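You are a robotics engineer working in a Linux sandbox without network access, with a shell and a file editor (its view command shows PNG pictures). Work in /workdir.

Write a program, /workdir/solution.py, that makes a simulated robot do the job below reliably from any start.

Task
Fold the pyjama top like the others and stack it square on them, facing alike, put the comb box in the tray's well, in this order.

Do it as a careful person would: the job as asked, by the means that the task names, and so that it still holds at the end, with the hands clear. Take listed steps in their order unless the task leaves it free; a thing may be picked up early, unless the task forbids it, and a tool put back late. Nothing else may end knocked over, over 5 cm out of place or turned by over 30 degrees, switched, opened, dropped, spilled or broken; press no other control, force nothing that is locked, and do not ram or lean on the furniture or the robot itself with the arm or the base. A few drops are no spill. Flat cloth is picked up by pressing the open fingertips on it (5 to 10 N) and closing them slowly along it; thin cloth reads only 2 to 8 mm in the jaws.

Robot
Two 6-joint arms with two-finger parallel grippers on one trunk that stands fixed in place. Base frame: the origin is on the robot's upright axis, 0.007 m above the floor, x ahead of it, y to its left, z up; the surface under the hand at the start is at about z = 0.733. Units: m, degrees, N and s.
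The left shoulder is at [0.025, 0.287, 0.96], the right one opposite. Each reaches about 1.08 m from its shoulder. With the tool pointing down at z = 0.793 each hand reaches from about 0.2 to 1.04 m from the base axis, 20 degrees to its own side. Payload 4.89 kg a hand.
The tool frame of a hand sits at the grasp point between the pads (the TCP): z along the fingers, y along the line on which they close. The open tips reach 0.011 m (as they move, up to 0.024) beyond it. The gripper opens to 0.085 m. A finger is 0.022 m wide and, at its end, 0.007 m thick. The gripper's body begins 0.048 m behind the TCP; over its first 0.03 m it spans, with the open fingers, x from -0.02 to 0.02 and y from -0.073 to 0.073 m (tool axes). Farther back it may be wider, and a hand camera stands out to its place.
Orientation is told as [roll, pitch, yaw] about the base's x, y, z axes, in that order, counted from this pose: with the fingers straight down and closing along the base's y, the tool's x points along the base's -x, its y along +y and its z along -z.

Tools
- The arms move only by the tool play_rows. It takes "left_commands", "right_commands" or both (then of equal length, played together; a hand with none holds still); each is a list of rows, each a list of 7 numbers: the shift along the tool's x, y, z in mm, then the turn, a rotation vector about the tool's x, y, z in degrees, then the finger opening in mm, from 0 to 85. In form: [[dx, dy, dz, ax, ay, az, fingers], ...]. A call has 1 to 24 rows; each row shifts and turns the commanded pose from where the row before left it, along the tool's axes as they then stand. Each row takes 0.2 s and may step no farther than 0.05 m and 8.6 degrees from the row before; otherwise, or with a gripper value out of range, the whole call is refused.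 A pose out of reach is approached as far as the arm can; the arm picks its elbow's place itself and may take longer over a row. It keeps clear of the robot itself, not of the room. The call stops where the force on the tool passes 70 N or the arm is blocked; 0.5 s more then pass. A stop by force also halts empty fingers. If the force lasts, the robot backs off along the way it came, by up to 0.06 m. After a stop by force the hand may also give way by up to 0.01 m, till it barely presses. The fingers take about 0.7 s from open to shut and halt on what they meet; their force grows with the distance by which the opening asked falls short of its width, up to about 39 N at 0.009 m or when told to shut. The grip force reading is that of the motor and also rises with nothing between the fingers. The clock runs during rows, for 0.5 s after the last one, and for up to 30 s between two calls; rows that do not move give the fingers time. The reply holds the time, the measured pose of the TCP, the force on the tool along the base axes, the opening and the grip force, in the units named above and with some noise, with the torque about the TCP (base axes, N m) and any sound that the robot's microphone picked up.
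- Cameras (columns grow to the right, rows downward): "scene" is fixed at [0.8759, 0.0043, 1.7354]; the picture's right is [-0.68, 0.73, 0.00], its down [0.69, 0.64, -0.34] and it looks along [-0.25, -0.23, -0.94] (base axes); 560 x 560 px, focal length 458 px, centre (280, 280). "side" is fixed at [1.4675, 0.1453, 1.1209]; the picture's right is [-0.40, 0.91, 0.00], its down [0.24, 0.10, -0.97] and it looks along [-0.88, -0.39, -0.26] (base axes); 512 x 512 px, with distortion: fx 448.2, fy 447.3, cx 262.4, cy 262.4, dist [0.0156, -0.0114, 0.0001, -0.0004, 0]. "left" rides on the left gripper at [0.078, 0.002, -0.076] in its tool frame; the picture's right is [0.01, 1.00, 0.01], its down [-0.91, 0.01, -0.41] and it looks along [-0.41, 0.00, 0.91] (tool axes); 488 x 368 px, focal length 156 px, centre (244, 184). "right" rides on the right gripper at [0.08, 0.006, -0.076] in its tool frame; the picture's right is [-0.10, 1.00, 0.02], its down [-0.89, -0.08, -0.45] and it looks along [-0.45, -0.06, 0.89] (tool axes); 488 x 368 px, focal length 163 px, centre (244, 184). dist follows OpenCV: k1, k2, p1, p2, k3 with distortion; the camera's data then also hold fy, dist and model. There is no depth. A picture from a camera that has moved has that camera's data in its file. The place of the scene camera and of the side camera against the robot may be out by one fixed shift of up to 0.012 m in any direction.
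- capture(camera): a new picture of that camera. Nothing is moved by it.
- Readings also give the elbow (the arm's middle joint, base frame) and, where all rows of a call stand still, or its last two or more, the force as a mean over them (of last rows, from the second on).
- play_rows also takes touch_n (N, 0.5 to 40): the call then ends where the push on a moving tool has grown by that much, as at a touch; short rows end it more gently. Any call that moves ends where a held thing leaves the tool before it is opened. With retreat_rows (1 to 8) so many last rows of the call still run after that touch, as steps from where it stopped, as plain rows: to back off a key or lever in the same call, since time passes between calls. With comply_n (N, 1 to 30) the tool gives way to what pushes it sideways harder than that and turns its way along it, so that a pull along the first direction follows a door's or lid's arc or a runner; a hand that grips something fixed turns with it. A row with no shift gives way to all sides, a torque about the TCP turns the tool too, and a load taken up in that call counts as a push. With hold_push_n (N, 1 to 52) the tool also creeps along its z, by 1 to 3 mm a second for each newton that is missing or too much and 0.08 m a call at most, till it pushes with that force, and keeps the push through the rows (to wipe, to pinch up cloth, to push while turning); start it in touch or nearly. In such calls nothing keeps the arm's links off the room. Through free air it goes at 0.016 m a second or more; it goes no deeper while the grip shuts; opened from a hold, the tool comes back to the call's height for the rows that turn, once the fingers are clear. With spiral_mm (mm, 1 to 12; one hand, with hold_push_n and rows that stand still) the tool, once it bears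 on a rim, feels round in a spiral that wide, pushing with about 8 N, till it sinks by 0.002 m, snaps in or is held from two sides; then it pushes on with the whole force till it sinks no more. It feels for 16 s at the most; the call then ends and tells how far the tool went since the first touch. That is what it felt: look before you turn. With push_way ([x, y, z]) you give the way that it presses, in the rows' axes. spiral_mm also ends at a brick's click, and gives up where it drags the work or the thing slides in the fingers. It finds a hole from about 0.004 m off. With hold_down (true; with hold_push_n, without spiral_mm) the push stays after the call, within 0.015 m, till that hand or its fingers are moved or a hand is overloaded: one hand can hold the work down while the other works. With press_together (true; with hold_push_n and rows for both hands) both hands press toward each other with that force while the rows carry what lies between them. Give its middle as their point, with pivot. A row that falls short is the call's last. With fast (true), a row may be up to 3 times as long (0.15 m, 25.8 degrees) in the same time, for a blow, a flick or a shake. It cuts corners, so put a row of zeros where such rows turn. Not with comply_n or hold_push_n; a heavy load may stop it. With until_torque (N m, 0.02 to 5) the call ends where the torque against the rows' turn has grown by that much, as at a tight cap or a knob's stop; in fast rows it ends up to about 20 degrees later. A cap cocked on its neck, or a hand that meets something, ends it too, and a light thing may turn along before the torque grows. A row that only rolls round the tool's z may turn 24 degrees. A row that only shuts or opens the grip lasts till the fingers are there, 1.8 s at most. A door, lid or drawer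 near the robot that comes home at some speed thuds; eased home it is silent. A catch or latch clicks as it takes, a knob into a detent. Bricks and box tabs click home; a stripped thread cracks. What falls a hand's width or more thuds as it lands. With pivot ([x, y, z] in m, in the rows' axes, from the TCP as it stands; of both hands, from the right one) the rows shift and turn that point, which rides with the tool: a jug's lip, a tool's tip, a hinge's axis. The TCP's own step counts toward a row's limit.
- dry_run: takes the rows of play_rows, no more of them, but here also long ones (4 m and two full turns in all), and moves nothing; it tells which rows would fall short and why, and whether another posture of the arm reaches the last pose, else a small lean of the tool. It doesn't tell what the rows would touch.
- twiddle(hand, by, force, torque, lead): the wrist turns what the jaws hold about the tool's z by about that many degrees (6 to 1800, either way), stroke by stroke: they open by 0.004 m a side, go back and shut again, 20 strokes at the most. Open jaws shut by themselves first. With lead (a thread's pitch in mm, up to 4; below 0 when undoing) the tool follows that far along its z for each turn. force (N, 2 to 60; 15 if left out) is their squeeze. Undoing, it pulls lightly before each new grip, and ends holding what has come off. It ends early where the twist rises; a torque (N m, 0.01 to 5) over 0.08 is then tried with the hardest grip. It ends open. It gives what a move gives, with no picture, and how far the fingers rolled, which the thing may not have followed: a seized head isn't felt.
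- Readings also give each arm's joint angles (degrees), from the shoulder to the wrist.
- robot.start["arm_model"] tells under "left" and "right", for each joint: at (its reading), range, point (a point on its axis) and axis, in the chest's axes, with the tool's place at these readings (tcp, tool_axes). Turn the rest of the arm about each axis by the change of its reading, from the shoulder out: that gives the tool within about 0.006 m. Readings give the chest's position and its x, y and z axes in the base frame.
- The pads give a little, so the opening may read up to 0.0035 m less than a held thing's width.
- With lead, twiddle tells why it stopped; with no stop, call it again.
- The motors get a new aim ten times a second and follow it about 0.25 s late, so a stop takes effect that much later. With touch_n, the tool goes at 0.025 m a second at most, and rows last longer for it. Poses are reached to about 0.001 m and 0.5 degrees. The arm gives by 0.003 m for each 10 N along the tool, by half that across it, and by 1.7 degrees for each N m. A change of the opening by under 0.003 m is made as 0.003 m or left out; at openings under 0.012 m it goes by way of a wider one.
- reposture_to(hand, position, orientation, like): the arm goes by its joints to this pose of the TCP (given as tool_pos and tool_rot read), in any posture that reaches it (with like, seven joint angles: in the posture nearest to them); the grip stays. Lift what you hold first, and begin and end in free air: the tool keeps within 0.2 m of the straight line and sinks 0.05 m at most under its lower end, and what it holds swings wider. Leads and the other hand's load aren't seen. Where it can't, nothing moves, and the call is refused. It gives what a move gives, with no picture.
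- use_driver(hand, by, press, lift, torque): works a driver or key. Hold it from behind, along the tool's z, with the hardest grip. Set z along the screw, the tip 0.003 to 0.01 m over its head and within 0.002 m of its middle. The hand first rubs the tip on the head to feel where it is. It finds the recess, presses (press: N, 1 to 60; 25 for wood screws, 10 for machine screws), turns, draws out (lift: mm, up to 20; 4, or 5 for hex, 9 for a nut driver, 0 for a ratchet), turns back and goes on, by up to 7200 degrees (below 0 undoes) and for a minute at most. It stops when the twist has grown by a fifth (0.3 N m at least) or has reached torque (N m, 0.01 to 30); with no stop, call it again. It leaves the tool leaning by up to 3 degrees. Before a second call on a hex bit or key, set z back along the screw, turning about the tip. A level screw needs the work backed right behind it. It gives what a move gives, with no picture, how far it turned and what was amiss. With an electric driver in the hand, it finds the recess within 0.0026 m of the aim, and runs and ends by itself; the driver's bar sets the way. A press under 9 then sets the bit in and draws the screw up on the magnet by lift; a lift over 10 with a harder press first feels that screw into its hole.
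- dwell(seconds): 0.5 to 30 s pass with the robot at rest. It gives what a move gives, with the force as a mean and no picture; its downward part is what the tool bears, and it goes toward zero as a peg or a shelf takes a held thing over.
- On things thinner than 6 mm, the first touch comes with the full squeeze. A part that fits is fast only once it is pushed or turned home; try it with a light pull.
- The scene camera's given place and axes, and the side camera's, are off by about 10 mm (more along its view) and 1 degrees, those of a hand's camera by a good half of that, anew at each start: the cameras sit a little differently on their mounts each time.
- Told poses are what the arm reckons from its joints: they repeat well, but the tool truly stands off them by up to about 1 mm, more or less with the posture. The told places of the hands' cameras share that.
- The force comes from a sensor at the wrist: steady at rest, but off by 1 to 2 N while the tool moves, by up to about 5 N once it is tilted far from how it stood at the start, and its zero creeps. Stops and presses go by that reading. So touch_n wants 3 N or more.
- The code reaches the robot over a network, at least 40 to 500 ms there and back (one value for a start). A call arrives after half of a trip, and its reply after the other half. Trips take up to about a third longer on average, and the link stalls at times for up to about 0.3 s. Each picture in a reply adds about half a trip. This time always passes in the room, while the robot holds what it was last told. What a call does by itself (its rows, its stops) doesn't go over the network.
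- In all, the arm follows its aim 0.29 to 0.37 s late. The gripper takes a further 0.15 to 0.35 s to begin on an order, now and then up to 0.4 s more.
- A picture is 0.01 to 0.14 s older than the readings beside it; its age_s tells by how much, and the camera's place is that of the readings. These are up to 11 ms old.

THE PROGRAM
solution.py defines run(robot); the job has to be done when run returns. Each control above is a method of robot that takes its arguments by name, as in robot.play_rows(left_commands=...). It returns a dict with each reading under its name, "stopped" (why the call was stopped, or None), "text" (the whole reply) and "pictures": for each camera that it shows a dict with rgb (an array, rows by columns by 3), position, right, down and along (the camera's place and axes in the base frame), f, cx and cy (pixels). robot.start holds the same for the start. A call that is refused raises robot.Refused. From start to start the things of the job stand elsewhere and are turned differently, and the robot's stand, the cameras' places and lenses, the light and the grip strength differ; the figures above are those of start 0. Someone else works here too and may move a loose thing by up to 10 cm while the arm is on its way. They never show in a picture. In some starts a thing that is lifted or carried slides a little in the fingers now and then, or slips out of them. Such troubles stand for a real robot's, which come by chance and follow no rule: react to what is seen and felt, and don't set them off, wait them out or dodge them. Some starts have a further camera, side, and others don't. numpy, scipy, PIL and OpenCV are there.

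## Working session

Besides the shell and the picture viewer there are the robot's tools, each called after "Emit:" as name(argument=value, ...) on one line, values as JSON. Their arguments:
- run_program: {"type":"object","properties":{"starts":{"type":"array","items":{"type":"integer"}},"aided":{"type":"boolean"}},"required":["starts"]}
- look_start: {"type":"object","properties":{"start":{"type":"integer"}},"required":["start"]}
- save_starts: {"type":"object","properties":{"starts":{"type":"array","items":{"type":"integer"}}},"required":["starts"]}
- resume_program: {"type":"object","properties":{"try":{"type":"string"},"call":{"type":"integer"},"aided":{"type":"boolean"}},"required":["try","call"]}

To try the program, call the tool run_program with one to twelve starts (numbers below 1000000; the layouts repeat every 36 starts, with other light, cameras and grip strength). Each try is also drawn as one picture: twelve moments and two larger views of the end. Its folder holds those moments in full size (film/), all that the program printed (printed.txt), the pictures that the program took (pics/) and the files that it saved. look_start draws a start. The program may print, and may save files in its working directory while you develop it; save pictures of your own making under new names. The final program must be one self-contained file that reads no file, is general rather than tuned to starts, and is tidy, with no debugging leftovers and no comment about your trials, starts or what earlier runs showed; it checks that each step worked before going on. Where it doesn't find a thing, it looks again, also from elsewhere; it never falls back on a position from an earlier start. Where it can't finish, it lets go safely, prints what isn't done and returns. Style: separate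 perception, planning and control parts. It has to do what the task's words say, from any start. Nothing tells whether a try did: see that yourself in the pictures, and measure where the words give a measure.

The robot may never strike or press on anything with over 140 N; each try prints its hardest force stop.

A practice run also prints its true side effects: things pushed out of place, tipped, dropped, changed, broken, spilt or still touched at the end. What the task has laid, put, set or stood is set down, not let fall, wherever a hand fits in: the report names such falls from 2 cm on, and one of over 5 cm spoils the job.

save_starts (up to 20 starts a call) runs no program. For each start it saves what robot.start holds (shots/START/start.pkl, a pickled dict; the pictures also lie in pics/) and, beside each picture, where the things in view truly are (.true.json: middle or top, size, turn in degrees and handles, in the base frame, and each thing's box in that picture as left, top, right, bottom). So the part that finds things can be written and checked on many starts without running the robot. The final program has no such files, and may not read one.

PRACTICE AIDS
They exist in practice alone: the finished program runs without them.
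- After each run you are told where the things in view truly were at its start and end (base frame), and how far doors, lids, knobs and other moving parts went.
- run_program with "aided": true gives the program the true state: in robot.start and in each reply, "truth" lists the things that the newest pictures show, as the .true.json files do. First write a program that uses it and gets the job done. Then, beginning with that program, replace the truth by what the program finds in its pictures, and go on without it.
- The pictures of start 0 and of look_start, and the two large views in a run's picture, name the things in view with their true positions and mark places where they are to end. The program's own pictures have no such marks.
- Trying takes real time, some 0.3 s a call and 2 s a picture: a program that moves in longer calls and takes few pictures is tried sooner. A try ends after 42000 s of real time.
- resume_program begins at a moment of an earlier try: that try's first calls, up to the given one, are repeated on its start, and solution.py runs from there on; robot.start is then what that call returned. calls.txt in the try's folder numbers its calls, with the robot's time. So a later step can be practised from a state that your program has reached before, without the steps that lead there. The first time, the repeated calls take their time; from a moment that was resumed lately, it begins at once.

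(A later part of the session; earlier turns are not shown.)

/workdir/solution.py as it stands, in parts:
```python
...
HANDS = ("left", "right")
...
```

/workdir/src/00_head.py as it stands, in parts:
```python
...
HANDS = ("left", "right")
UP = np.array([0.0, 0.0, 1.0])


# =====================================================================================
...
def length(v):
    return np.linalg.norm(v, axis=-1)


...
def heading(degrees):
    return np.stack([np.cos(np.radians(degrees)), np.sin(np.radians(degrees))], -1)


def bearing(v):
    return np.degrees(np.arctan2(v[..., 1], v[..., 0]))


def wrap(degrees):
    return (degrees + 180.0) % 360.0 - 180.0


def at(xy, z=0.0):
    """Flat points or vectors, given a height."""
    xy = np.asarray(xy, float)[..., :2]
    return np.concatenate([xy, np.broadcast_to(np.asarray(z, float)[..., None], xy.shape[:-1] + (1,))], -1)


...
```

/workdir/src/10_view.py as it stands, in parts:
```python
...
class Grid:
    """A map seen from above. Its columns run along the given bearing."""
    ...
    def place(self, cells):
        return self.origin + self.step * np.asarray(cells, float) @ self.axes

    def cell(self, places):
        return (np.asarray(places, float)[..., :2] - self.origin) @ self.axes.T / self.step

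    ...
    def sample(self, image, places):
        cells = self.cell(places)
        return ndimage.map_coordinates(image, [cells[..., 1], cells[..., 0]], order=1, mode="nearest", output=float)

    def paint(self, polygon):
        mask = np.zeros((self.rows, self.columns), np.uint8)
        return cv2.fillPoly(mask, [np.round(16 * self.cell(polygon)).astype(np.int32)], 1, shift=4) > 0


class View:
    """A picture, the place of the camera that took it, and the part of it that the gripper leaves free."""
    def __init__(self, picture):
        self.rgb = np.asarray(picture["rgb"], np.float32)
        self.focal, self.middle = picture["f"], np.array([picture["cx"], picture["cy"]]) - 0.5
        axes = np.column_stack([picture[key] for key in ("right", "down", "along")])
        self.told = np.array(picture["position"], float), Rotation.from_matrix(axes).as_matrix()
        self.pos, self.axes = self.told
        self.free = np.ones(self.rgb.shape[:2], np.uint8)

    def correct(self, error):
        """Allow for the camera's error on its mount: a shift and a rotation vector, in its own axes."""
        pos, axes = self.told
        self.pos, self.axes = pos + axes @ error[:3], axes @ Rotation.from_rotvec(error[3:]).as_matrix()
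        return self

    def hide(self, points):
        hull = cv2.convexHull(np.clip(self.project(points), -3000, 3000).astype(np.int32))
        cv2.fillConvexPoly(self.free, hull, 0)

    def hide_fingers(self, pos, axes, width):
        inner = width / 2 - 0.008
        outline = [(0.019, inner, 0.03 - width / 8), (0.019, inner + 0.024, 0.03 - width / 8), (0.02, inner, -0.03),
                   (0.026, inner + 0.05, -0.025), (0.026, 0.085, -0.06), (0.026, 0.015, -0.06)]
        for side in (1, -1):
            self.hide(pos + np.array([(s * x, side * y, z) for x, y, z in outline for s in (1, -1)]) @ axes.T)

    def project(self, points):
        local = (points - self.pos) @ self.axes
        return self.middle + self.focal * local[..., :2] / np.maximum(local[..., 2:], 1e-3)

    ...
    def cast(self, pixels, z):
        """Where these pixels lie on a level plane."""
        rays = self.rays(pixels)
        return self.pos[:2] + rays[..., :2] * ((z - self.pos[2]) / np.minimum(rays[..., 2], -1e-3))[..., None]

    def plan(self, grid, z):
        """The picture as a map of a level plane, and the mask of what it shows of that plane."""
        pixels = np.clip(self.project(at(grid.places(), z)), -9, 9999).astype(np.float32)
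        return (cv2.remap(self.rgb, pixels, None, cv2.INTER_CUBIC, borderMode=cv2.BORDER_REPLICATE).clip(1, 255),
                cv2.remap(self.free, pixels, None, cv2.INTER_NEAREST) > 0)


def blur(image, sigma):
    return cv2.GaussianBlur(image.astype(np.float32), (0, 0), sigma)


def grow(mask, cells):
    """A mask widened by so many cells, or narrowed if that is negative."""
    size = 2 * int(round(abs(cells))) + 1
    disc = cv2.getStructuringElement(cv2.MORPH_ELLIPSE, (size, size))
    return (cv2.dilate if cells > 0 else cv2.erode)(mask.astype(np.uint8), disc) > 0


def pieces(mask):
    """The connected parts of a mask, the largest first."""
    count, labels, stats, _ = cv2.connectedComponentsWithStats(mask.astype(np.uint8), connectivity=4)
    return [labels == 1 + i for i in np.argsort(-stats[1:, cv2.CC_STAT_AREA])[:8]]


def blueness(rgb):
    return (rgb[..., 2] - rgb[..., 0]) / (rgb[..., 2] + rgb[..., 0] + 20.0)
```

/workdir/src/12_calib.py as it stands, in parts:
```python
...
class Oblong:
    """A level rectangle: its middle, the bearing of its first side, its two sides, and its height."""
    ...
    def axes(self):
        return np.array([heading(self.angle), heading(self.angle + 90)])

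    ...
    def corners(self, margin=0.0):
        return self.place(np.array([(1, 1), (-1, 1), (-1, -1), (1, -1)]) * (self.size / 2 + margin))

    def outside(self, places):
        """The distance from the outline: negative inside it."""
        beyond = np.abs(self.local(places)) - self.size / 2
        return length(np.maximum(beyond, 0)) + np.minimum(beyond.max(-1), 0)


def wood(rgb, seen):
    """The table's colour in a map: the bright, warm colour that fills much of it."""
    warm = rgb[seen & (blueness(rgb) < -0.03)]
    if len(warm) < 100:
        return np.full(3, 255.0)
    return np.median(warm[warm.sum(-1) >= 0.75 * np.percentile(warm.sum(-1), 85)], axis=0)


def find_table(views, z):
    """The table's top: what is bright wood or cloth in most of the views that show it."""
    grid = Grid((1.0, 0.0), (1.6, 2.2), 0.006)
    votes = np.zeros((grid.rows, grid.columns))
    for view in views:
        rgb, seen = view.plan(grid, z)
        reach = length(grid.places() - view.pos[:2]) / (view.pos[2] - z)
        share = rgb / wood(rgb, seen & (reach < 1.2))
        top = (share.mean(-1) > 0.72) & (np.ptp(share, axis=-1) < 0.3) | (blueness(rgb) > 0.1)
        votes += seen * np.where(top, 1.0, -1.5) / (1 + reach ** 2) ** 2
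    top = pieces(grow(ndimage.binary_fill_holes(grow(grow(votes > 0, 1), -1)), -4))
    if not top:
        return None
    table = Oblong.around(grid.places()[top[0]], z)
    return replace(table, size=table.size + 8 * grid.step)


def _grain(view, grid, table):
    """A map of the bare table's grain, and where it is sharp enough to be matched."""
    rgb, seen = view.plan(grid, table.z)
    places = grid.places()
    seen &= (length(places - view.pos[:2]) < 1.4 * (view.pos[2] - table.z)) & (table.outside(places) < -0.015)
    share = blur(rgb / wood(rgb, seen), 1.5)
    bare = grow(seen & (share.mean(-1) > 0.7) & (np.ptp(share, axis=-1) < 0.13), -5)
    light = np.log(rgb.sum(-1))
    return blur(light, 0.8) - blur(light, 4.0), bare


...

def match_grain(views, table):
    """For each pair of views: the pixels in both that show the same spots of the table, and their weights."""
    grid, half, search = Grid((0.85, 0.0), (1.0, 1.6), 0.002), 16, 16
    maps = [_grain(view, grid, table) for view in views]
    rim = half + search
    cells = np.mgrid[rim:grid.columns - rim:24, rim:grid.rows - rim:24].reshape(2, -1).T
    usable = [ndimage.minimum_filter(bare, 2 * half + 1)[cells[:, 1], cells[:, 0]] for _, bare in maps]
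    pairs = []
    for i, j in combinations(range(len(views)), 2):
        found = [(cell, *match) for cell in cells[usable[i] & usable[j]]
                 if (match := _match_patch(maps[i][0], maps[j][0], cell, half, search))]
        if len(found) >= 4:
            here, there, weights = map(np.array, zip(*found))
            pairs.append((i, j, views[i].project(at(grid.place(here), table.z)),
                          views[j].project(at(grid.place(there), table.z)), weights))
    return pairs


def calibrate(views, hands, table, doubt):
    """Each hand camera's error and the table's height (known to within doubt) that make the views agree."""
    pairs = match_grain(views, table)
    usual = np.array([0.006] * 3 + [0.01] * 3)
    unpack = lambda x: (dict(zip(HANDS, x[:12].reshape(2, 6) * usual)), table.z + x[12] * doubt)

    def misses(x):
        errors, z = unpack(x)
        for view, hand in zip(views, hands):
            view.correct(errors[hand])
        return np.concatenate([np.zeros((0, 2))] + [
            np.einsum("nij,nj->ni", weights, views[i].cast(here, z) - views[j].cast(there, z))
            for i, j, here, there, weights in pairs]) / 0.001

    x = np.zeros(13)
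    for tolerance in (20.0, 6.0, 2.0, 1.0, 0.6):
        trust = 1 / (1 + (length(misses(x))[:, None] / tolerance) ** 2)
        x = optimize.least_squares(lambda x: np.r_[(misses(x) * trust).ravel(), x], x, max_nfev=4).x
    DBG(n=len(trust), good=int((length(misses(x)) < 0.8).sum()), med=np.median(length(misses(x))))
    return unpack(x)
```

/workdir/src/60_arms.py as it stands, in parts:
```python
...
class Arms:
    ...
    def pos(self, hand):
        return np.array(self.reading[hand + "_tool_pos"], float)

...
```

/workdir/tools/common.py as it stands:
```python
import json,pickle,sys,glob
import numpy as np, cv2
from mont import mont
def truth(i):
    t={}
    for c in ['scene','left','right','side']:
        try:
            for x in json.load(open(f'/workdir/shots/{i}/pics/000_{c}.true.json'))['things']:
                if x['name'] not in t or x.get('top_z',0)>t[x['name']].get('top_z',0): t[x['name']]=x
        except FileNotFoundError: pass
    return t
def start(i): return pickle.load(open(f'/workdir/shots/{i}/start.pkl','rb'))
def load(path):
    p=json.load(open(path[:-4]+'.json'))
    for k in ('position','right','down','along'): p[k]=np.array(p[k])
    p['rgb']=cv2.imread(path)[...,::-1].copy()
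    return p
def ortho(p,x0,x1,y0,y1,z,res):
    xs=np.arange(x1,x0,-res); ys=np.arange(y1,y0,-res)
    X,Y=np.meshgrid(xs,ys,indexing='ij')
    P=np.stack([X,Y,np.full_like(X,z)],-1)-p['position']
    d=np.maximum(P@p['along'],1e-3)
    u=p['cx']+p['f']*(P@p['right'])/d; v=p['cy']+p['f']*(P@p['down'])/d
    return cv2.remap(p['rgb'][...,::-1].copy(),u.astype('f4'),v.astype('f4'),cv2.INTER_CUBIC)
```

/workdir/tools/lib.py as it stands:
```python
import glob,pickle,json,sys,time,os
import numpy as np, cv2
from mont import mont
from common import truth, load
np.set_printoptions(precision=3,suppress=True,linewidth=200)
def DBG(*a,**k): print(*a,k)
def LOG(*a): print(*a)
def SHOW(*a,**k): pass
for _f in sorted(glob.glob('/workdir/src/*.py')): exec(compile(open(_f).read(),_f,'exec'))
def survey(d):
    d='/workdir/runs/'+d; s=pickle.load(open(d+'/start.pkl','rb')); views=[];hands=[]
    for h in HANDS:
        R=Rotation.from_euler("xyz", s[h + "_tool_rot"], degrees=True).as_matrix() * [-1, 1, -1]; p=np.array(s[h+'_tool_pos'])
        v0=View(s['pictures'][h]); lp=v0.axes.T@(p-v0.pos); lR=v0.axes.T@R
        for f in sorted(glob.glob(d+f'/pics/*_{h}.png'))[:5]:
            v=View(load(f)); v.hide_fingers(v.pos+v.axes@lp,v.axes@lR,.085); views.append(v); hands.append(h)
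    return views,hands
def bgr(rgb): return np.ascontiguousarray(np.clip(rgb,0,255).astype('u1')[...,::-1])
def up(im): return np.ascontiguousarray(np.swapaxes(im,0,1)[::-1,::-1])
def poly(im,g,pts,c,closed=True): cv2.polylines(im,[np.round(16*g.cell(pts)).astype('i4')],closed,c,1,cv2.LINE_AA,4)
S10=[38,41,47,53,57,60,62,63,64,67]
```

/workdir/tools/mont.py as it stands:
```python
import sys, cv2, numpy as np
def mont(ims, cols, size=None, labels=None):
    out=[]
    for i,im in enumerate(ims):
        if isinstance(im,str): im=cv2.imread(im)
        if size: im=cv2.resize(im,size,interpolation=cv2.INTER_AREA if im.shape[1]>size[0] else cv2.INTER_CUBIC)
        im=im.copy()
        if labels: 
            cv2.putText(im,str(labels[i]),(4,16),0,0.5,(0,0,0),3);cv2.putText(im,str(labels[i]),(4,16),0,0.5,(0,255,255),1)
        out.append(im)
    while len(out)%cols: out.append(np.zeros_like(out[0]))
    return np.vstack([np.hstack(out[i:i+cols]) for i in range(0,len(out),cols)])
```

View /workdir/view/a.png

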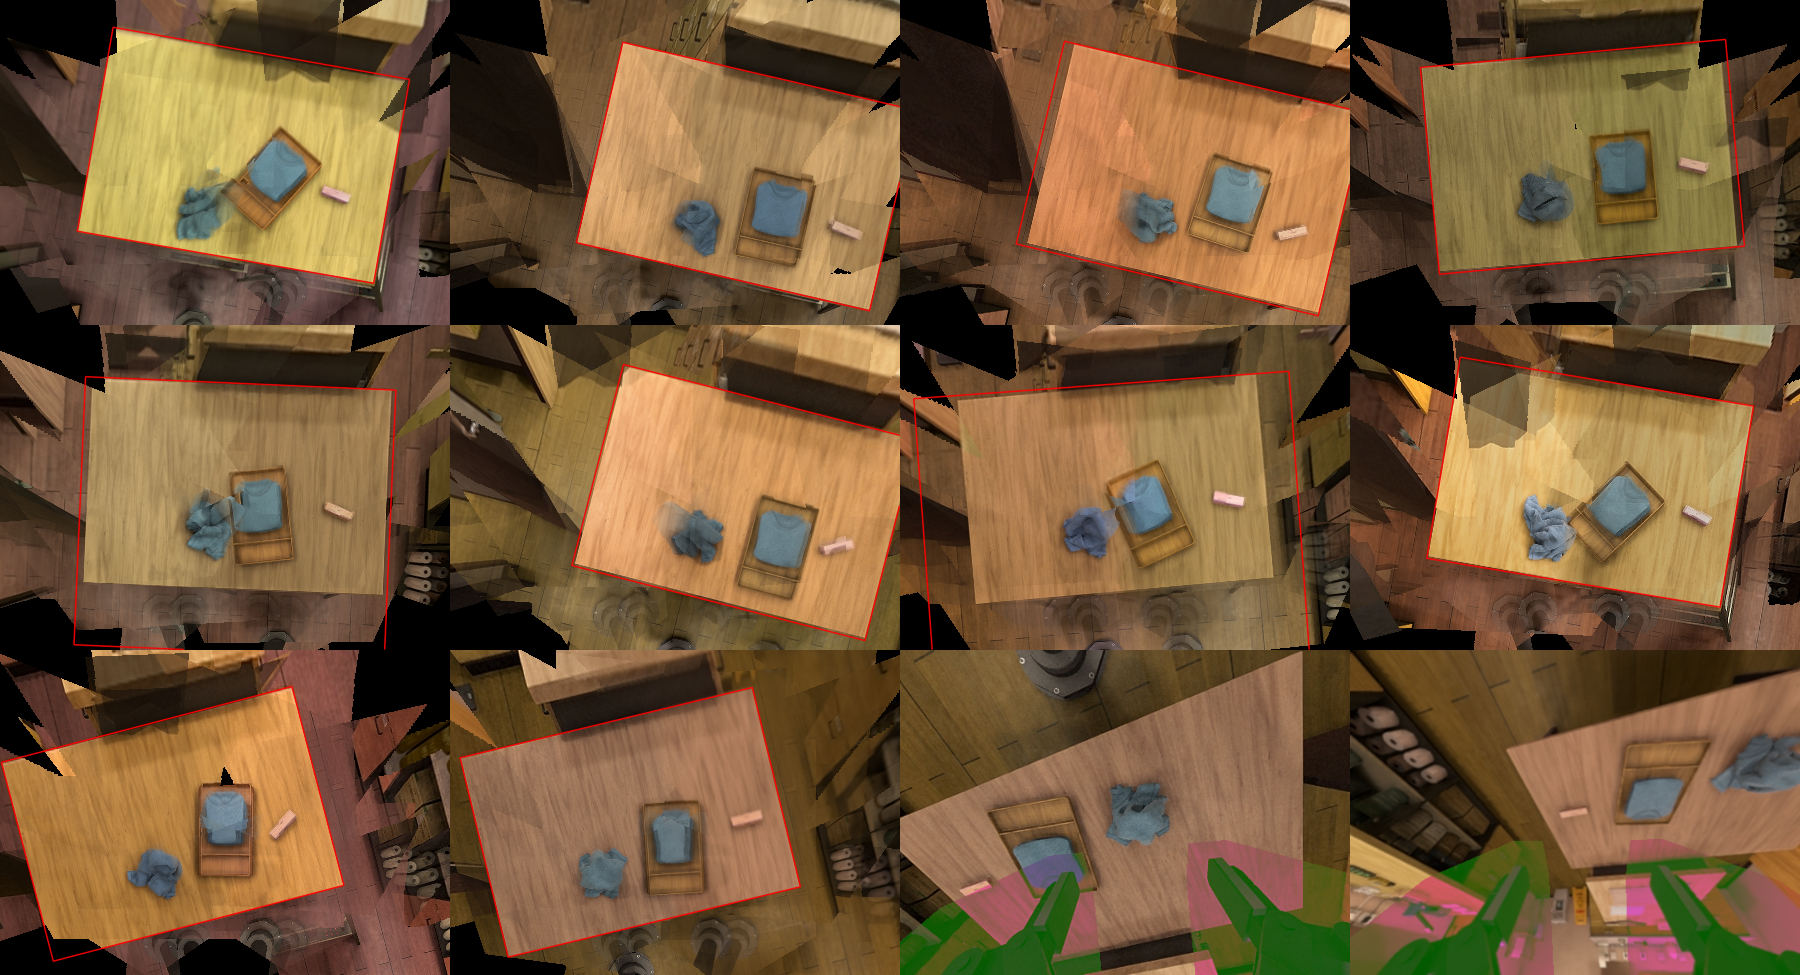

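```bash
cd /workdir; python3 - <<'E'
import re
s=open('src/12_calib.py').read()
a=s.index('def find_table'); b=s.index('def _grain')
s=s[:a]+'''def find_table(views, z):
    """The table's top: the oblong whose edges, brighter inside, fall on the same lines in all views."""
    grid = Grid((1.0, 0.0), (1.5, 2.2), 0.005)
    places = grid.places()
    slope, weight = np.zeros(places.shape), np.full(places.shape[:2], 0.1)
    for view in views:
        rgb, seen = view.plan(grid, z)
        trust = grow(seen, -2) / (1 + (length(places - view.pos[:2]) / (view.pos[2] - z)) ** 2)
        slope += trust[..., None] * np.stack(np.gradient(blur(np.log(rgb.sum(-1)), 0.7))[::-1], -1).clip(-0.15, 0.15)
        weight += trust
    slope /= weight[..., None]
    places, slope = places[length(slope) > 0.03], slope[length(slope) > 0.03]

    def sides(way, usual):
        profile = np.bincount(np.round(places @ way / grid.step).astype(int) + 500, slope @ way, 1000)
        return max((np.max(score := profile[:-n] - profile[n:]), (np.argmax(score) - 500 + n / 2) * grid.step,
                    n * grid.step) for n in range(int(0.92 * usual / grid.step), int(1.08 * usual / grid.step)))

    fits = {angle: np.array([sides(heading(angle), TABLE_SIZE[0]), sides(heading(angle + 90), TABLE_SIZE[1])])
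            for angle in np.arange(-30, 30, 0.4)}
    angle = max(fits, key=lambda angle: fits[angle][:, 0].sum())
    return Oblong(fits[angle][:, 1] @ heading(np.array([angle, angle + 90])), angle, fits[angle][:, 2], z)


'''+s[b:]
s=s.replace('''def _grain(view, grid, table):''','''def _grain(view, grid, z):''').replace('''    rgb, seen = view.plan(grid, table.z)
    places = grid.places()
    seen &= (length(places - view.pos[:2]) < 1.4 * (view.pos[2] - table.z)) & (table.outside(places) < -0.015)
''','''    rgb, seen = view.plan(grid, z)
    seen &= length(grid.places() - view.pos[:2]) < 1.4 * (view.pos[2] - z)
''').replace('match_grain(views, table)','match_grain(views, z)').replace('_grain(view, grid, table)','_grain(view, grid, z)').replace('table.z)),','z)),')
s=s.replace('def calibrate(views, hands, table, doubt)','def calibrate(views, hands, z, doubt)').replace('table.z + x[12]','z + x[12]').replace('errors, z = unpack(x)','errors, height = unpack(x)').replace('cast(here, z) - views[j].cast(there, z)','cast(here, height) - views[j].cast(there, height)')
open('src/12_calib.py','w').write(s)
s=open('src/00_head.py').read()
s=s.replace('UP = np.array([0.0, 0.0, 1.0])\n','UP = np.array([0.0, 0.0, 1.0])\nTABLE_SIZE = (0.8, 1.2)\n')
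open('src/00_head.py','w').write(s)
s=open('src/10_view.py').read()
a=s.index('        inner = width'); b=s.index('    def project')
s=s[:a]+'''        inner, tip = width / 2 - 0.003, 0.028 - width / 7
        finger = [(0.014, inner + y, z) for y in (0, 0.014) for z in (tip, tip - 0.045)]
        links = [(0.02, inner + 0.003, tip - 0.04), (0.02, inner + 0.033, tip - 0.04), (0.024, 0.082, -0.055),
                 (0.024, 0.082, -0.07), (0.024, 0.01, -0.07)]
        for part, side in product((finger, links), (1, -1)):
            self.hide(pos + np.array([(s * x, side * y, z) for x, y, z in part for s in (1, -1)]) @ axes.T)
        self.hide(pos + np.array(list(product((-0.035, 0.035), (-0.045, 0.045), (-0.05, -0.07)))) @ axes.T)

'''+s[b:]
open('src/10_view.py','w').write(s)
E
cd tools; cat > c1.py <<'E'
from lib import *
ims=[];C={}
for n in S10:
    views,hands=survey(f'010_start{n}'); t=time.time()
    e,z=calibrate(views,hands,.74,.01); t1=time.time()
    tab=find_table(views,z)
    T=truth(n%36); print(n,tab.centre,tab.size,round(tab.angle,1),'z',round(z,4),T['comb box']['foot_top_z'],round(t1-t,1),round(time.time()-t1,1))
    C[n]=(e,z,tab.__dict__)
    w=T["tray's well"]; a=w['yaw']+90
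    g=Grid(np.array(w['top'][:2])+heading(a)*.135,(.44,.32),.001,a)
    v=min(views,key=lambda v:length(v.pos-w['top'])+9*(1-v.plan(Grid(w['top'],(.1,.26),.005,a),z)[1].mean()))
    rgb,seen=v.plan(g,z+.02); im=bgr(rgb); poly(im,g,Oblong(np.array(w['top'][:2]),w['yaw'],np.array(w['size'])).corners(),(0,0,255)); ims.append(up(im))
pickle.dump(C,open('cal.pkl','wb'))
cv2.imwrite('../view/a.png',mont(ims,5))
E
python3 c1.py
```

```text
{'n': 398, 'good': 344, 'med': np.float64(0.42851583910852886)}
38 [ 1.025 -0.074] [0.825 1.2  ] -10.0 z 0.7307 [0.73, 0.749] 1.6 0.5
{'n': 561, 'good': 521, 'med': np.float64(0.4070039365648234)}
41 [ 0.945 -0.286] [0.82 1.2 ] -12.8 z 0.7407 [0.742, 0.761] 1.8 0.4
{'n': 473, 'good': 434, 'med': np.float64(0.36325239307889423)}
47 [ 0.937 -0.286] [0.815 1.2  ] -13.2 z 0.7446 [0.745, 0.762] 1.9 0.4
{'n': 460, 'good': 429, 'med': np.float64(0.32430878811828334)}
53 [ 1.025 -0.019] [0.82 1.2 ] 4.8 z 0.7319 [0.73, 0.749] 1.7 0.3
{'n': 775, 'good': 708, 'med': np.float64(0.3393250768969235)}
57 [ 1.004 -0.05 ] [0.82  1.195] -2.4 z 0.7423 [0.743, 0.762] 1.8 0.3
{'n': 323, 'good': 254, 'med': np.float64(0.49671079696322556)}
60 [ 0.945 -0.282] [0.82 1.2 ] -14.0 z 0.7363 [0.735, 0.753] 1.5 0.3
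{'n': 616, 'good': 581, 'med': np.float64(0.358185568902735)}
62 [0.993 0.038] [0.815 1.195] 5.2 z 0.7343 [0.735, 0.751] 1.7 0.4
{'n': 112, 'good': 109, 'med': np.float64(0.2781401028129315)}
63 [ 1.019 -0.061] [0.81 1.19] -9.6 z 0.7466 [0.749, 0.769] 1.3 0.3
{'n': 438, 'good': 401, 'med': np.float64(0.3787550283808833)}
64 [0.953 0.209] [0.82 1.2 ] 14.4 z 0.7325 [0.734, 0.752] 1.8 0.3
{'n': 608, 'good': 519, 'med': np.float64(0.3939223504972743)}
67 [0.96  0.178] [0.82  1.195] 13.6 z 0.7359 [0.736, 0.753] 1.6 0.3
```

View /workdir/view/a.png

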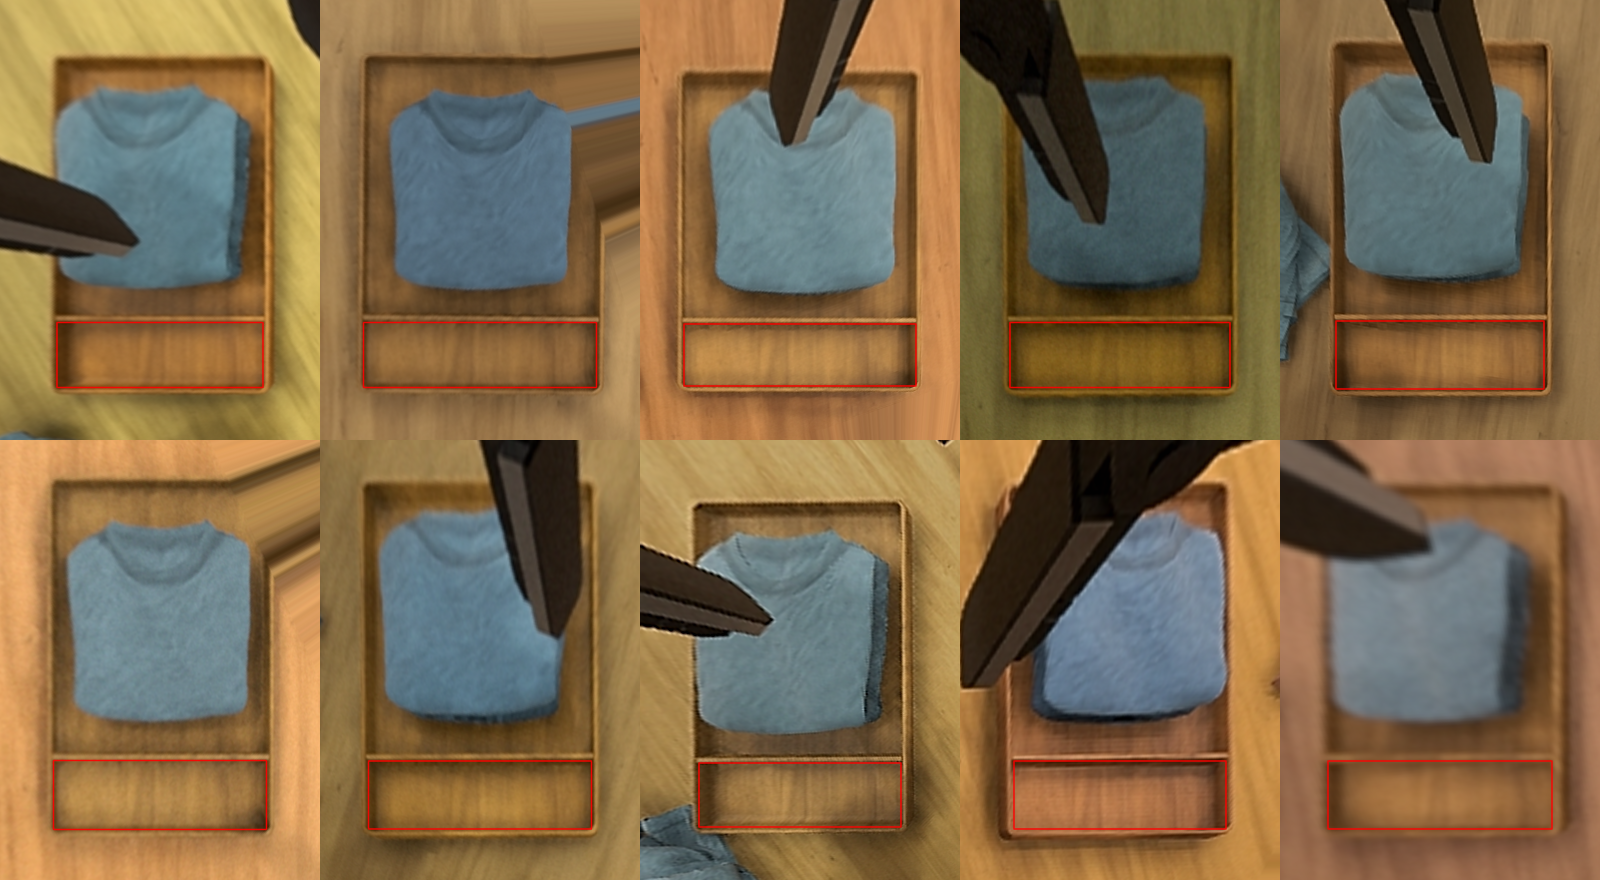

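```bash
cd /workdir; python3 - <<'E'
s=open('src/10_view.py').read()
s=s.replace('''    def paint(self, polygon):''','''    def redraw(self, image, other):
        """An image of this map, as the other map would show it."""
        matrix = np.column_stack([self.axes @ other.axes.T * other.step / self.step, self.cell(other.origin)])
        return cv2.warpAffine(image.astype(np.float32, copy=False), matrix, (other.columns, other.rows),
                              flags=cv2.INTER_LINEAR | cv2.WARP_INVERSE_MAP)

    def paint(self, polygon):''')
s+='''

def blend(views, grid, z, measure):
    """The mean of a measure of the views' maps, in which near views count most, and the mask of what any shows."""
    total, weight = 0.0, 1e-9
    for view in views:
        value, seen = measure(*view.plan(grid, z))
        trust = seen * ((view.pos[2] - z) / length(at(grid.places(), z) - view.pos) ** 3) ** 2
        total, weight = total + trust * value, weight + trust
    return total / weight, weight > 1e-8
'''
open('src/10_view.py','w').write(s)
s=open('src/00_head.py').read()
s=s.replace('TABLE_SIZE = (0.8, 1.2)\n','''
# Rough sizes of the things, in metres; each is measured anew.
TABLE_SIZE, TABLE_HEIGHT = (0.8, 1.2), 0.74
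RIM_HEIGHT, PILE_HEIGHT = 0.0195, 0.04
BOX_SIZE, BOX_HEIGHT = (0.11, 0.033), 0.018
''')
open('src/00_head.py','w').write(s)
E
cat > src/14_things.py <<'E'


# =====================================================================================
# Perception: tray, pile and comb box
# =====================================================================================

@dataclass
class Tray:
    """The rim's bearing points away from the well, and the pile's toward its collar."""
    rim: Oblong
    well: Oblong
    pile: Oblong = None
    clarity: float = 0.0


def _ridges(rgb, seen):
    light = np.log(rgb.sum(-1))
    return (blur(light, 1.2) - blur(light, 3.0)).clip(-0.06, 0.06), grow(seen & (blueness(rgb) < 0), -5)


def fit_tray(views, middle, z):
    """The tray round a pile: the tops of its rim and of its divider are five thin, bright lines."""
    grid = Grid(middle, 0.58, 0.001)
    ridges = blend(views, grid, z + RIM_HEIGHT, _ridges)[0].astype(np.float32)

    def line_pair(profile, low, high, gaps):
        return max((np.max(score := profile[low:high] + profile[low + gap:high + gap]), low + np.argmax(score), gap)
                   for gap in gaps)

    def fit(angle):
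        turned = Grid(middle, (0.52, 0.38), 0.001, angle)
        image = grid.redraw(ridges, turned)
        lengthwise, crosswise = image[95:285].mean(0), image[:, 70:380].mean(1)
        ends, near, depth = line_pair(lengthwise, 20, 100, range(62, 80))
        sides, right, width = line_pair(crosswise, 40, 115, range(200, 256))
        far = near + 315 + np.argmax(lengthwise[near + 315:near + 372])
        oblong = lambda span, wall: Oblong(turned.place([near + span / 2, right + width / 2]), angle,
                                           np.array([span, width]) / 1000 + wall, z + RIM_HEIGHT)
        return Tray(oblong(far - near, 0.005), oblong(depth, -0.005), clarity=(ends + sides + lengthwise[far]) / 5)

    best = lambda angles: max(map(fit, angles), key=lambda tray: tray.clarity)
    return best(best(np.arange(-180, 180, 1.5)).rim.angle + np.arange(-1.5, 1.6, 0.25))


def cloth_map(views, grid, z):
    """Where every view that shows this level plane shows cloth."""
    cloth, bare = (np.zeros((grid.rows, grid.columns), bool) for _ in range(2))
    for view in views:
        rgb, seen = view.plan(grid, z)
        blue = blur(blueness(rgb), 0.7)
        cloth |= seen & (blue > 0.04)
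        bare |= seen & (blue < -0.06) & (rgb[..., 0] > 55)
    return grow(cloth, 0.002 / grid.step) & ~bare


def measure_pile(views, tray, z):
    """The pile's outline, with its bearing toward the edge that has the collar's dark band in its middle."""
    grid = Grid(tray.rim.centre, tray.rim.size + 0.02, 0.001, tray.rim.angle)
    blobs = pieces(grow(grow(cloth_map(views, grid, z), -8), 8))
    if not blobs:
        return None
    local = tray.rim.local(grid.places()[blobs[0]])
    low, high = np.percentile(local, [0.2, 99.8], axis=0)
    pile = Oblong(tray.rim.place((low + high) / 2), tray.rim.angle, high - low, z)
    shade = blend(views, grid, z, lambda rgb, seen: (blur(np.log(rgb.sum(-1)), 3) - blur(np.log(rgb.sum(-1)), 9), seen))[0]
    arc = heading(np.linspace(110, 250, 25))

    def collar(end):
        return max(-grid.sample(shade, pile.place(end * (arc * (depth, 0.05) + (pile.size[0] / 2, 0)))).mean()
                   for depth in np.arange(0.035, 0.07, 0.003))

    DBG(collar=np.round([collar(1), collar(-1)], 3))
    return pile if collar(1) >= collar(-1) else replace(pile, angle=pile.angle + 180)


def find_tray(views, table):
    """The tray, as what lies round one of the patches of cloth."""
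    grid = Grid(table.centre, table.size, 0.004, table.angle)
    blobs = pieces(grow(cloth_map(views, grid, table.z + PILE_HEIGHT), -12))
    trays = [fit_tray(views, grid.places()[blob].mean(0), table.z) for blob in blobs[:3]]
    DBG(clarity=[round(float(t.clarity), 4) for t in trays])
    tray = max(trays, key=lambda tray: tray.clarity, default=None)
    if tray is None or tray.clarity < 0.008:
        return None
    tray.pile = measure_pile(views, tray, table.z + PILE_HEIGHT)
    return tray if tray.pile else None


def _pallor(rgb, seen):
    """How much more blue light a spot has than the wood, unless it is blue cloth."""
    usual = wood(rgb, seen)
    return np.where(rgb[..., 0] > 0.85 * usual[0], (rgb[..., 2] - usual[2]) / usual.mean(), 0.0), seen


def find_box(views, grid, z, allowed):
    """The comb box's top: a pale oblong of about its size, in the allowed part of the map."""
    pallor, seen = blend(views, grid, z + BOX_HEIGHT, _pallor)
    pallor = blur(pallor * (seen & allowed), 0.001 / grid.step)
    broad = blur(pallor, 0.008 / grid.step)
    for _ in range(4):
        peak = np.unravel_index(np.argmax(broad), broad.shape)
        if broad[peak] < 0.1:
            break
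        labels = ndimage.label(grow(grow(pallor > 0.55 * broad[peak], 0.003 / grid.step), -0.003 / grid.step))[0]
        blob = ndimage.binary_fill_holes(labels == max(labels[peak], 1))
        places = grid.places()[blob]
        spread, axes = np.linalg.eigh(np.cov(places.T))
        box = Oblong(places.mean(0), bearing(axes[:, 1]), np.sqrt(12 * spread[::-1]), z + BOX_HEIGHT)
        if np.all(np.abs(box.size - BOX_SIZE) < (0.022, 0.012)):
            return box
        broad[grow(blob, 0.02 / grid.step)] = 0
    return None
E
cd tools; cat > c2.py <<'E'
from lib import *
C=pickle.load(open('cal.pkl','rb'))
for n in S10:
    views,hands=survey(f'010_start{n}'); e,z,tab=C[n]; tab=Oblong(**tab)
    for v,h in zip(views,hands): v.correct(e[h])
    t=time.time(); tr=find_tray(views,tab); t1=time.time()
    g=Grid(tab.centre,tab.size-.02,.002,tab.angle); b=find_box(views,g,z,tr.rim.outside(g.places())>0.005)
    T=truth(n%36); w=T["tray's well"]; B=T['comb box']
    print(n,'well',(tr.well.centre-w['top'][:2])*1000,tr.well.size-w['size'][::-1],round(wrap(tr.well.angle-w['yaw']-90),1),'pile',tr.pile.size,tr.rim.local(tr.pile.centre),'box',b and ((b.centre-B['centre'][:2])*1000,b.size-B['size'][:2],round(wrap(2*(b.angle-B['yaw']))/2,1)),round(t1-t,1),round(time.time()-t1,1))
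E
python3 c2.py
```

```text
{'clarity': [0.0555, 0.0138]}
{'collar': array([ 0.064, -0.004])}
38 well [1.24  1.391] [0.002 0.006] -0.2 pile [0.176 0.156] [0.024 0.   ] box (array([-0.197, -1.261]), array([-0.001, -0.002]), np.float64(-0.3)) 2.5 0.6
{'clarity': [0.0595, 0.0163]}
{'collar': array([ 0.062, -0.002])}
41 well [-0.278 -0.865] [0.004 0.005] -0.5 pile [0.18  0.167] [0.026 0.003] box (array([-0.169, -1.525]), array([-0.   , -0.002]), np.float64(-0.2)) 2.6 0.4
{'clarity': [0.0586, 0.0126]}
{'collar': array([ 0.055, -0.002])}
47 well [ 0.189 -0.002] [0.002 0.004] 0.0 pile [0.179 0.164] [0.023 0.002] box (array([0.565, 1.699]), array([-0.001, -0.001]), np.float64(0.4)) 2.1 0.4
{'clarity': [0.0565, 0.0155]}
{'collar': array([ 0.058, -0.004])}
53 well [-0.351 -0.595] [0.003 0.006] 0.5 pile [0.178 0.159] [0.023 0.001] box (array([ 0.294, -0.974]), array([-0.001, -0.001]), np.float64(-0.7)) 2.1 0.4
{'clarity': [0.0582, 0.0159]}
{'collar': array([ 0.068, -0.003])}
57 well [-0.137 -0.903] [0.003 0.006] 0.0 pile [0.178 0.159] [0.026 0.001] box (array([ 0.161, -0.537]), array([-0.001, -0.002]), np.float64(-0.3)) 1.9 0.5
{'clarity': [0.0572, 0.0165]}
{'collar': array([ 0.055, -0.002])}
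60 well [-0.683 -0.531] [0.004 0.005] 0.0 pile [0.178 0.168] [0.027 0.004] box (array([-0.05 , -0.781]), array([ 0.   , -0.001]), np.float64(-0.1)) 1.9 0.4
{'clarity': [0.0531, 0.014]}
{'collar': array([0.055, 0.001])}
62 well [ 0.134 -0.099] [0.003 0.006] 0.2 pile [0.175 0.163] [ 0.028 -0.   ] box (array([-1.356,  0.34 ]), array([-0.002, -0.001]), np.float64(-0.3)) 2.1 0.5
{'clarity': [0.0527]}
{'collar': array([-0.005,  0.   ])}
63 well [1.884 1.135] [0.003 0.006] 0.2 pile [0.157 0.154] [ 0.017 -0.   ] box (array([ 0.251, -0.82 ]), array([-0.001, -0.001]), np.float64(-0.4)) 1.1 0.4
{'clarity': [0.059, 0.0087]}
{'collar': array([ 0.069, -0.007])}
64 well [ 0.346 -0.253] [0.003 0.006] 0.5 pile [0.181 0.161] [0.024 0.001] box (array([ 1.55 , -0.126]), array([-0.001, -0.002]), np.float64(-0.2)) 2.0 0.5
{'clarity': [0.0549, 0.0137]}
{'collar': array([ 0.05 , -0.001])}
67 well [0.452 0.221] [0.003 0.006] 0.2 pile [0.178 0.155] [ 0.026 -0.001] box (array([ 0.221, -0.52 ]), array([-0.001, -0.003]), np.float64(-0.2)) 2.2 0.7
```

```bash
cd /workdir/tools; cat > c3.py <<'E'
from lib import *
rows=[]
for n in range(36):
    T=truth(n); z=T['comb box']['foot_top_z'][0]
    for h in HANDS:
        v=View(load(f'/workdir/shots/{n}/pics/000_{h}.png'))
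        c=np.array(T['blue pyjama top']['centre'])
        g=Grid(c,.3,.002); rgb,seen=v.plan(g,c[2]); seen&=rgb.sum(-1)>130
        w=wood(rgb,seen); m=seen&(length(g.places()-c[:2])<.035)
        if m.sum()>300: rows.append((n,h=='left',*w,blueness(w),*np.median(rgb[m],0),*np.percentile(blueness(rgb[m]),[10,50])))
rows=np.array(rows); print(rows[np.argsort(rows[:,-1])][[0,1,2,3,4,5,6,7,-3,-2,-1]]); print(rows[np.argsort(rows[:,5])][[0,1,2,-5,-4,-3,-2,-1]])
C=pickle.load(open('cal.pkl','rb')); n=63
views,hands=survey(f'010_start{n}'); e,z,tab=C[n]
ims=[]
for v in views[:8]:
    im=bgr(v.rgb); cv2.drawContours(im,cv2.findContours(v.free,1,1)[0],-1,(0,0,255)); ims.append(im)
cv2.imwrite('../view/a.png',mont(ims,4))
E
python3 c3.py
```

```text
[[ 18.      0.    207.626 170.45  105.22   -0.308  86.843  92.755  88.25   -0.018   0.011]
 [  7.      1.    203.    141.059 107.165  -0.29   67.671  74.473  69.59   -0.036   0.019]
 [ 18.      1.    193.15  164.833 102.209  -0.288  68.873  78.088  74.458   0.006   0.035]
 [ 31.      1.    176.841 128.702  86.113  -0.321  77.659  85.738  84.415   0.012   0.036]
 [  2.      0.    205.102 138.486 111.208  -0.279  79.694  88.282  87.199   0.005   0.049]
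 [ 24.      1.    192.234 145.704 100.306  -0.294  84.657  96.118  95.887   0.026   0.056]
 [  3.      0.    201.07  153.966 110.923  -0.272  75.219  86.524  82.51    0.007   0.058]
 [  4.      0.    180.335 153.293  88.749  -0.317  79.164  86.795  77.973  -0.102   0.058]
 [  5.      1.    168.773 133.607 103.632  -0.223  76.54   96.195 112.929   0.154   0.18 ]
 [ 30.      0.    161.72  142.984  83.378  -0.296  64.232  83.078 101.688   0.177   0.205]
 [ 23.      1.    203.889 205.322 133.019  -0.199 112.686 151.954 181.218   0.12    0.212]]
[[ 19.      1.    171.971 136.612  57.89   -0.457  67.472  77.645  82.684   0.057   0.086]
 [ 19.      0.    151.814 133.802  57.066  -0.414  76.741  91.117  95.053   0.064   0.1  ]
 [ 13.      1.    165.482 126.163  63.393  -0.41   83.184 111.488 119.194   0.107   0.158]
 [ 28.      1.    192.315 159.838 130.943  -0.179  57.819  76.172  80.242   0.13    0.15 ]
 [ 28.      0.    243.492 200.359 171.116  -0.167  95.185 116.729 127.125   0.112   0.134]
 [ 29.      1.    254.58  221.835 183.447  -0.155 118.297 129.225 147.973   0.079   0.102]
 [ 32.      0.    243.251 191.248 180.258  -0.142  98.21  118.117 139.968   0.141   0.175]
 [ 32.      1.    216.361 190.144 162.981  -0.134  62.483  77.479  80.632   0.069   0.116]]
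```

View /workdir/view/a.png

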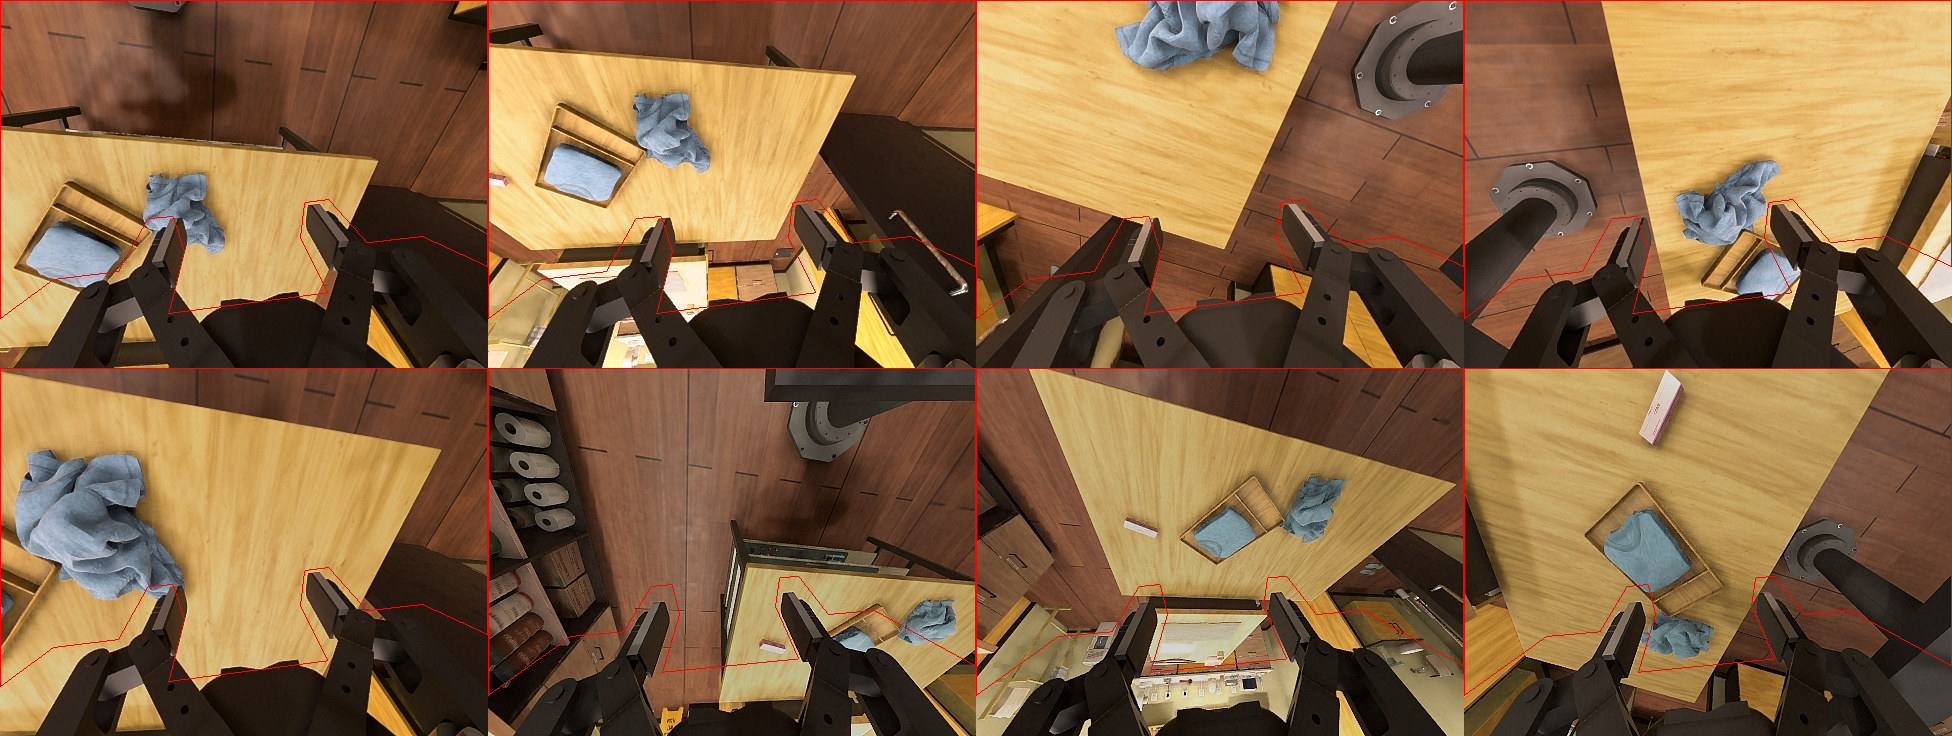

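```bash
cd /workdir; python3 - <<'E'
s=open('src/10_view.py').read()
s=s.replace('''        self.free = np.ones(self.rgb.shape[:2], np.uint8)
''','''        self.free = np.ones(self.rgb.shape[:2], np.uint8)
        self.wood, self.contrast = None, None
''')
s=s.replace('''                cv2.remap(self.free, pixels, None, cv2.INTER_NEAREST) > 0)
''','''                cv2.remap(self.free, pixels, None, cv2.INTER_NEAREST) > 0)

    def learn_colours(self, table):
        """Note the table's colour in this picture, and how much bluer the cloth is."""
        rgb, seen = self.plan(Grid(table.centre, table.size - 0.03, 0.006, table.angle), table.z)
        self.wood = wood(rgb, seen)
        bluer = blueness(rgb) - blueness(self.wood)
        cloth = seen & (bluer > 0.17) & (rgb[..., 0] < 0.65 * self.wood[0]) & (rgb[..., 1] > 0.35 * self.wood[1])
        self.contrast = np.median(bluer[cloth]) if cloth.sum() > 60 else 0.4
        return self

    def clothness(self, rgb):
        """About 0 for wood and 1 for cloth."""
        return (blueness(rgb) - blueness(self.wood)) / self.contrast * (rgb[..., 0] < 0.9 * self.wood[0])
''')
c=open('src/12_calib.py').read()
a=c.index('def wood'); b=c.index('def find_table')
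w=c[a:b]; c=c[:a]+c[b:]
a=c.index('@dataclass\nclass Oblong'); b=c.index('def find_table')
ob=c[a:b]; c=c[:a]+c[b:]
open('src/12_calib.py','w').write(c)
s=s.replace('def blend(',w+'def blend(')
open('src/10_view.py','w').write(s)
h=open('src/00_head.py').read().rstrip('\n')+'\n\n\n'+ob.rstrip('\n')+'\n'
open('src/00_head.py','w').write(h)
s=open('src/14_things.py').read()
a=s.index('def cloth_map'); b=s.index('def measure_pile')
s=s[:a]+'''def cloth_map(views, grid, z):
    """Where the views show cloth on a level plane, and what they show of that plane at all."""
    share, seen = blend(views, grid, z, lambda view, rgb, seen: (view.clothness(rgb).clip(-0.1, 1.0), seen))
    return blur(share, 0.0015 / grid.step) > 0.45, seen


'''+s[b:]
s=s.replace('cloth_map(views, grid, z), -8','cloth_map(views, grid, z)[0], -8').replace('PILE_HEIGHT), -12','PILE_HEIGHT)[0], -12')
s=s.replace('def _ridges(rgb, seen)','def _ridges(view, rgb, seen)').replace('(blueness(rgb) < 0), -5','(view.clothness(rgb) < 0.6), -5')
s=s.replace('def _pallor(rgb, seen)','def _pallor(view, rgb, seen)').replace('''    usual = wood(rgb, seen)
    return np.where(rgb[..., 0] > 0.85 * usual[0], (rgb[..., 2] - usual[2]) / usual.mean(), 0.0), seen''','''    return np.where(rgb[..., 0] > 0.85 * view.wood[0], (rgb[..., 2] - view.wood[2]) / view.wood.mean(), 0.0), seen''')
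s=s.replace('''lambda rgb, seen: (blur(np.log(rgb.sum(-1)), 3) - blur(np.log(rgb.sum(-1)), 9), seen))[0]''','_bands)[0]')
s=s.replace('def measure_pile','''def _bands(view, rgb, seen):
    """How much brighter each spot of cloth is than the cloth round it."""
    cloth = grow(seen & (view.clothness(rgb) > 0.6), -2)
    mean = lambda sigma: blur(np.log(rgb.sum(-1)) * cloth, sigma) / (blur(cloth, sigma) + 1e-6)
    return mean(3) - mean(9), cloth


def measure_pile''')
open('src/14_things.py','w').write(s)
s=open('src/10_view.py').read().replace('measure(*view.plan(grid, z))','measure(view, *view.plan(grid, z))')
open('src/10_view.py','w').write(s)
E
cd tools; sed -i 's/v.correct(e\[h\])/v.correct(e[h]).learn_colours(tab)/' c2.py; python3 c2.py | cut -c1-150 | paste - - - | cut -c1-220
python3 - <<'E'
from lib import *
C=pickle.load(open('cal.pkl','rb')); n=41
views,hands=survey(f'010_start{n}'); e,z,tab=C[n]; tab=Oblong(**tab)
v=views[3].correct(e['left']); print(tab.local(v.cast(np.array([[288,89],[486,12]]),-.007)))
v=views[2].correct(e['left']); print(tab.local(v.cast(np.array([[168,150],[185,160],[125,300]]),-.007)))
E
```

```text
{'clarity': [0.0558, 0.0141]}	{'collar': array([ 0.035, -0.   ])}	38 well [1.268 1.389] [0.003 0.005] -0.2 pile [0.185 0.178] [ 0.026 -0.008] box (array([-0.197, -1.261]), array([-0.001, -0.002]), np.float64(-0.3)) 2
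{'clarity': [0.0596, 0.0196, 0.0194]}	{'collar': array([0.062, 0.001])}	41 well [-0.618 -0.797] [0.003 0.004] -0.5 pile [0.184 0.171] [0.027 0.003] box (array([-0.169, -1.525]), array([-0.   , -0.002]), np.float64(-0.2))
{'clarity': [0.0587, 0.0098]}	{'collar': array([0.06 , 0.001])}	47 well [ 0.402 -0.095] [0.003 0.003] 0.0 pile [0.188 0.171] [0.024 0.003] box (array([0.565, 1.699]), array([-0.001, -0.001]), np.float64(0.4)) 2.1 0
{'clarity': [0.0564, 0.0145]}	{'collar': array([0.066, 0.   ])}	53 well [-0.836 -0.375] [0.003 0.005] 0.2 pile [0.19 0.17] [ 0.022 -0.   ] box (array([ 0.316, -0.958]), array([-0.001, -0.001]), np.float64(-0.7)) 2.
{'clarity': [0.016, 0.058]}	{'collar': array([ 0.062, -0.002])}	57 well [-0.024 -0.617] [0.004 0.006] 0.0 pile [0.189 0.171] [ 0.025 -0.003] box (array([ 0.161, -0.537]), array([-0.001, -0.002]), np.float64(-0.3)) 
{'clarity': [0.0574, 0.0157]}	{'collar': array([0.055, 0.001])}	60 well [-0.8   -0.643] [0.003 0.005] 0.0 pile [0.185 0.173] [0.029 0.004] box (array([-0.05 , -0.781]), array([ 0.   , -0.001]), np.float64(-0.1)) 2.
{'clarity': [0.0531, 0.0137]}	{'collar': array([0.015, 0.001])}	62 well [ 0.064 -0.176] [0.003 0.006] 0.2 pile [0.192 0.191] [0.022 0.01 ] box (array([-1.356,  0.34 ]), array([-0.002, -0.001]), np.float64(-0.3)) 2.
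{'clarity': [0.0538, 0.0097]}	{'collar': array([0.032, 0.   ])}	63 well [1.512 1.199] [0.002 0.007] 0.2 pile [0.184 0.179] [ 0.027 -0.01 ] box (array([ 0.251, -0.82 ]), array([-0.001, -0.001]), np.float64(-0.4)) 2.
{'clarity': [0.059, 0.0087]}	{'collar': array([ 0.068, -0.002])}	64 well [ 0.466 -0.294] [0.004 0.006] 0.5 pile [0.194 0.21 ] [0.022 0.002] box (array([ 1.55 , -0.126]), array([-0.001, -0.002]), np.float64(-0.2)) 2.
{'clarity': [0.0551, 0.0137]}	{'collar': array([ 0.053, -0.001])}	67 well [0.253 0.381] [0.003 0.006] 0.5 pile [0.186 0.194] [0.025 0.001] box (array([ 0.221, -0.52 ]), array([-0.001, -0.003]), np.float64(-0.2)) 2.3 
[[0.117 0.815]
 [1.346 1.428]]
[[0.223 0.915]
 [0.094 0.921]
 [0.146 2.526]]
```

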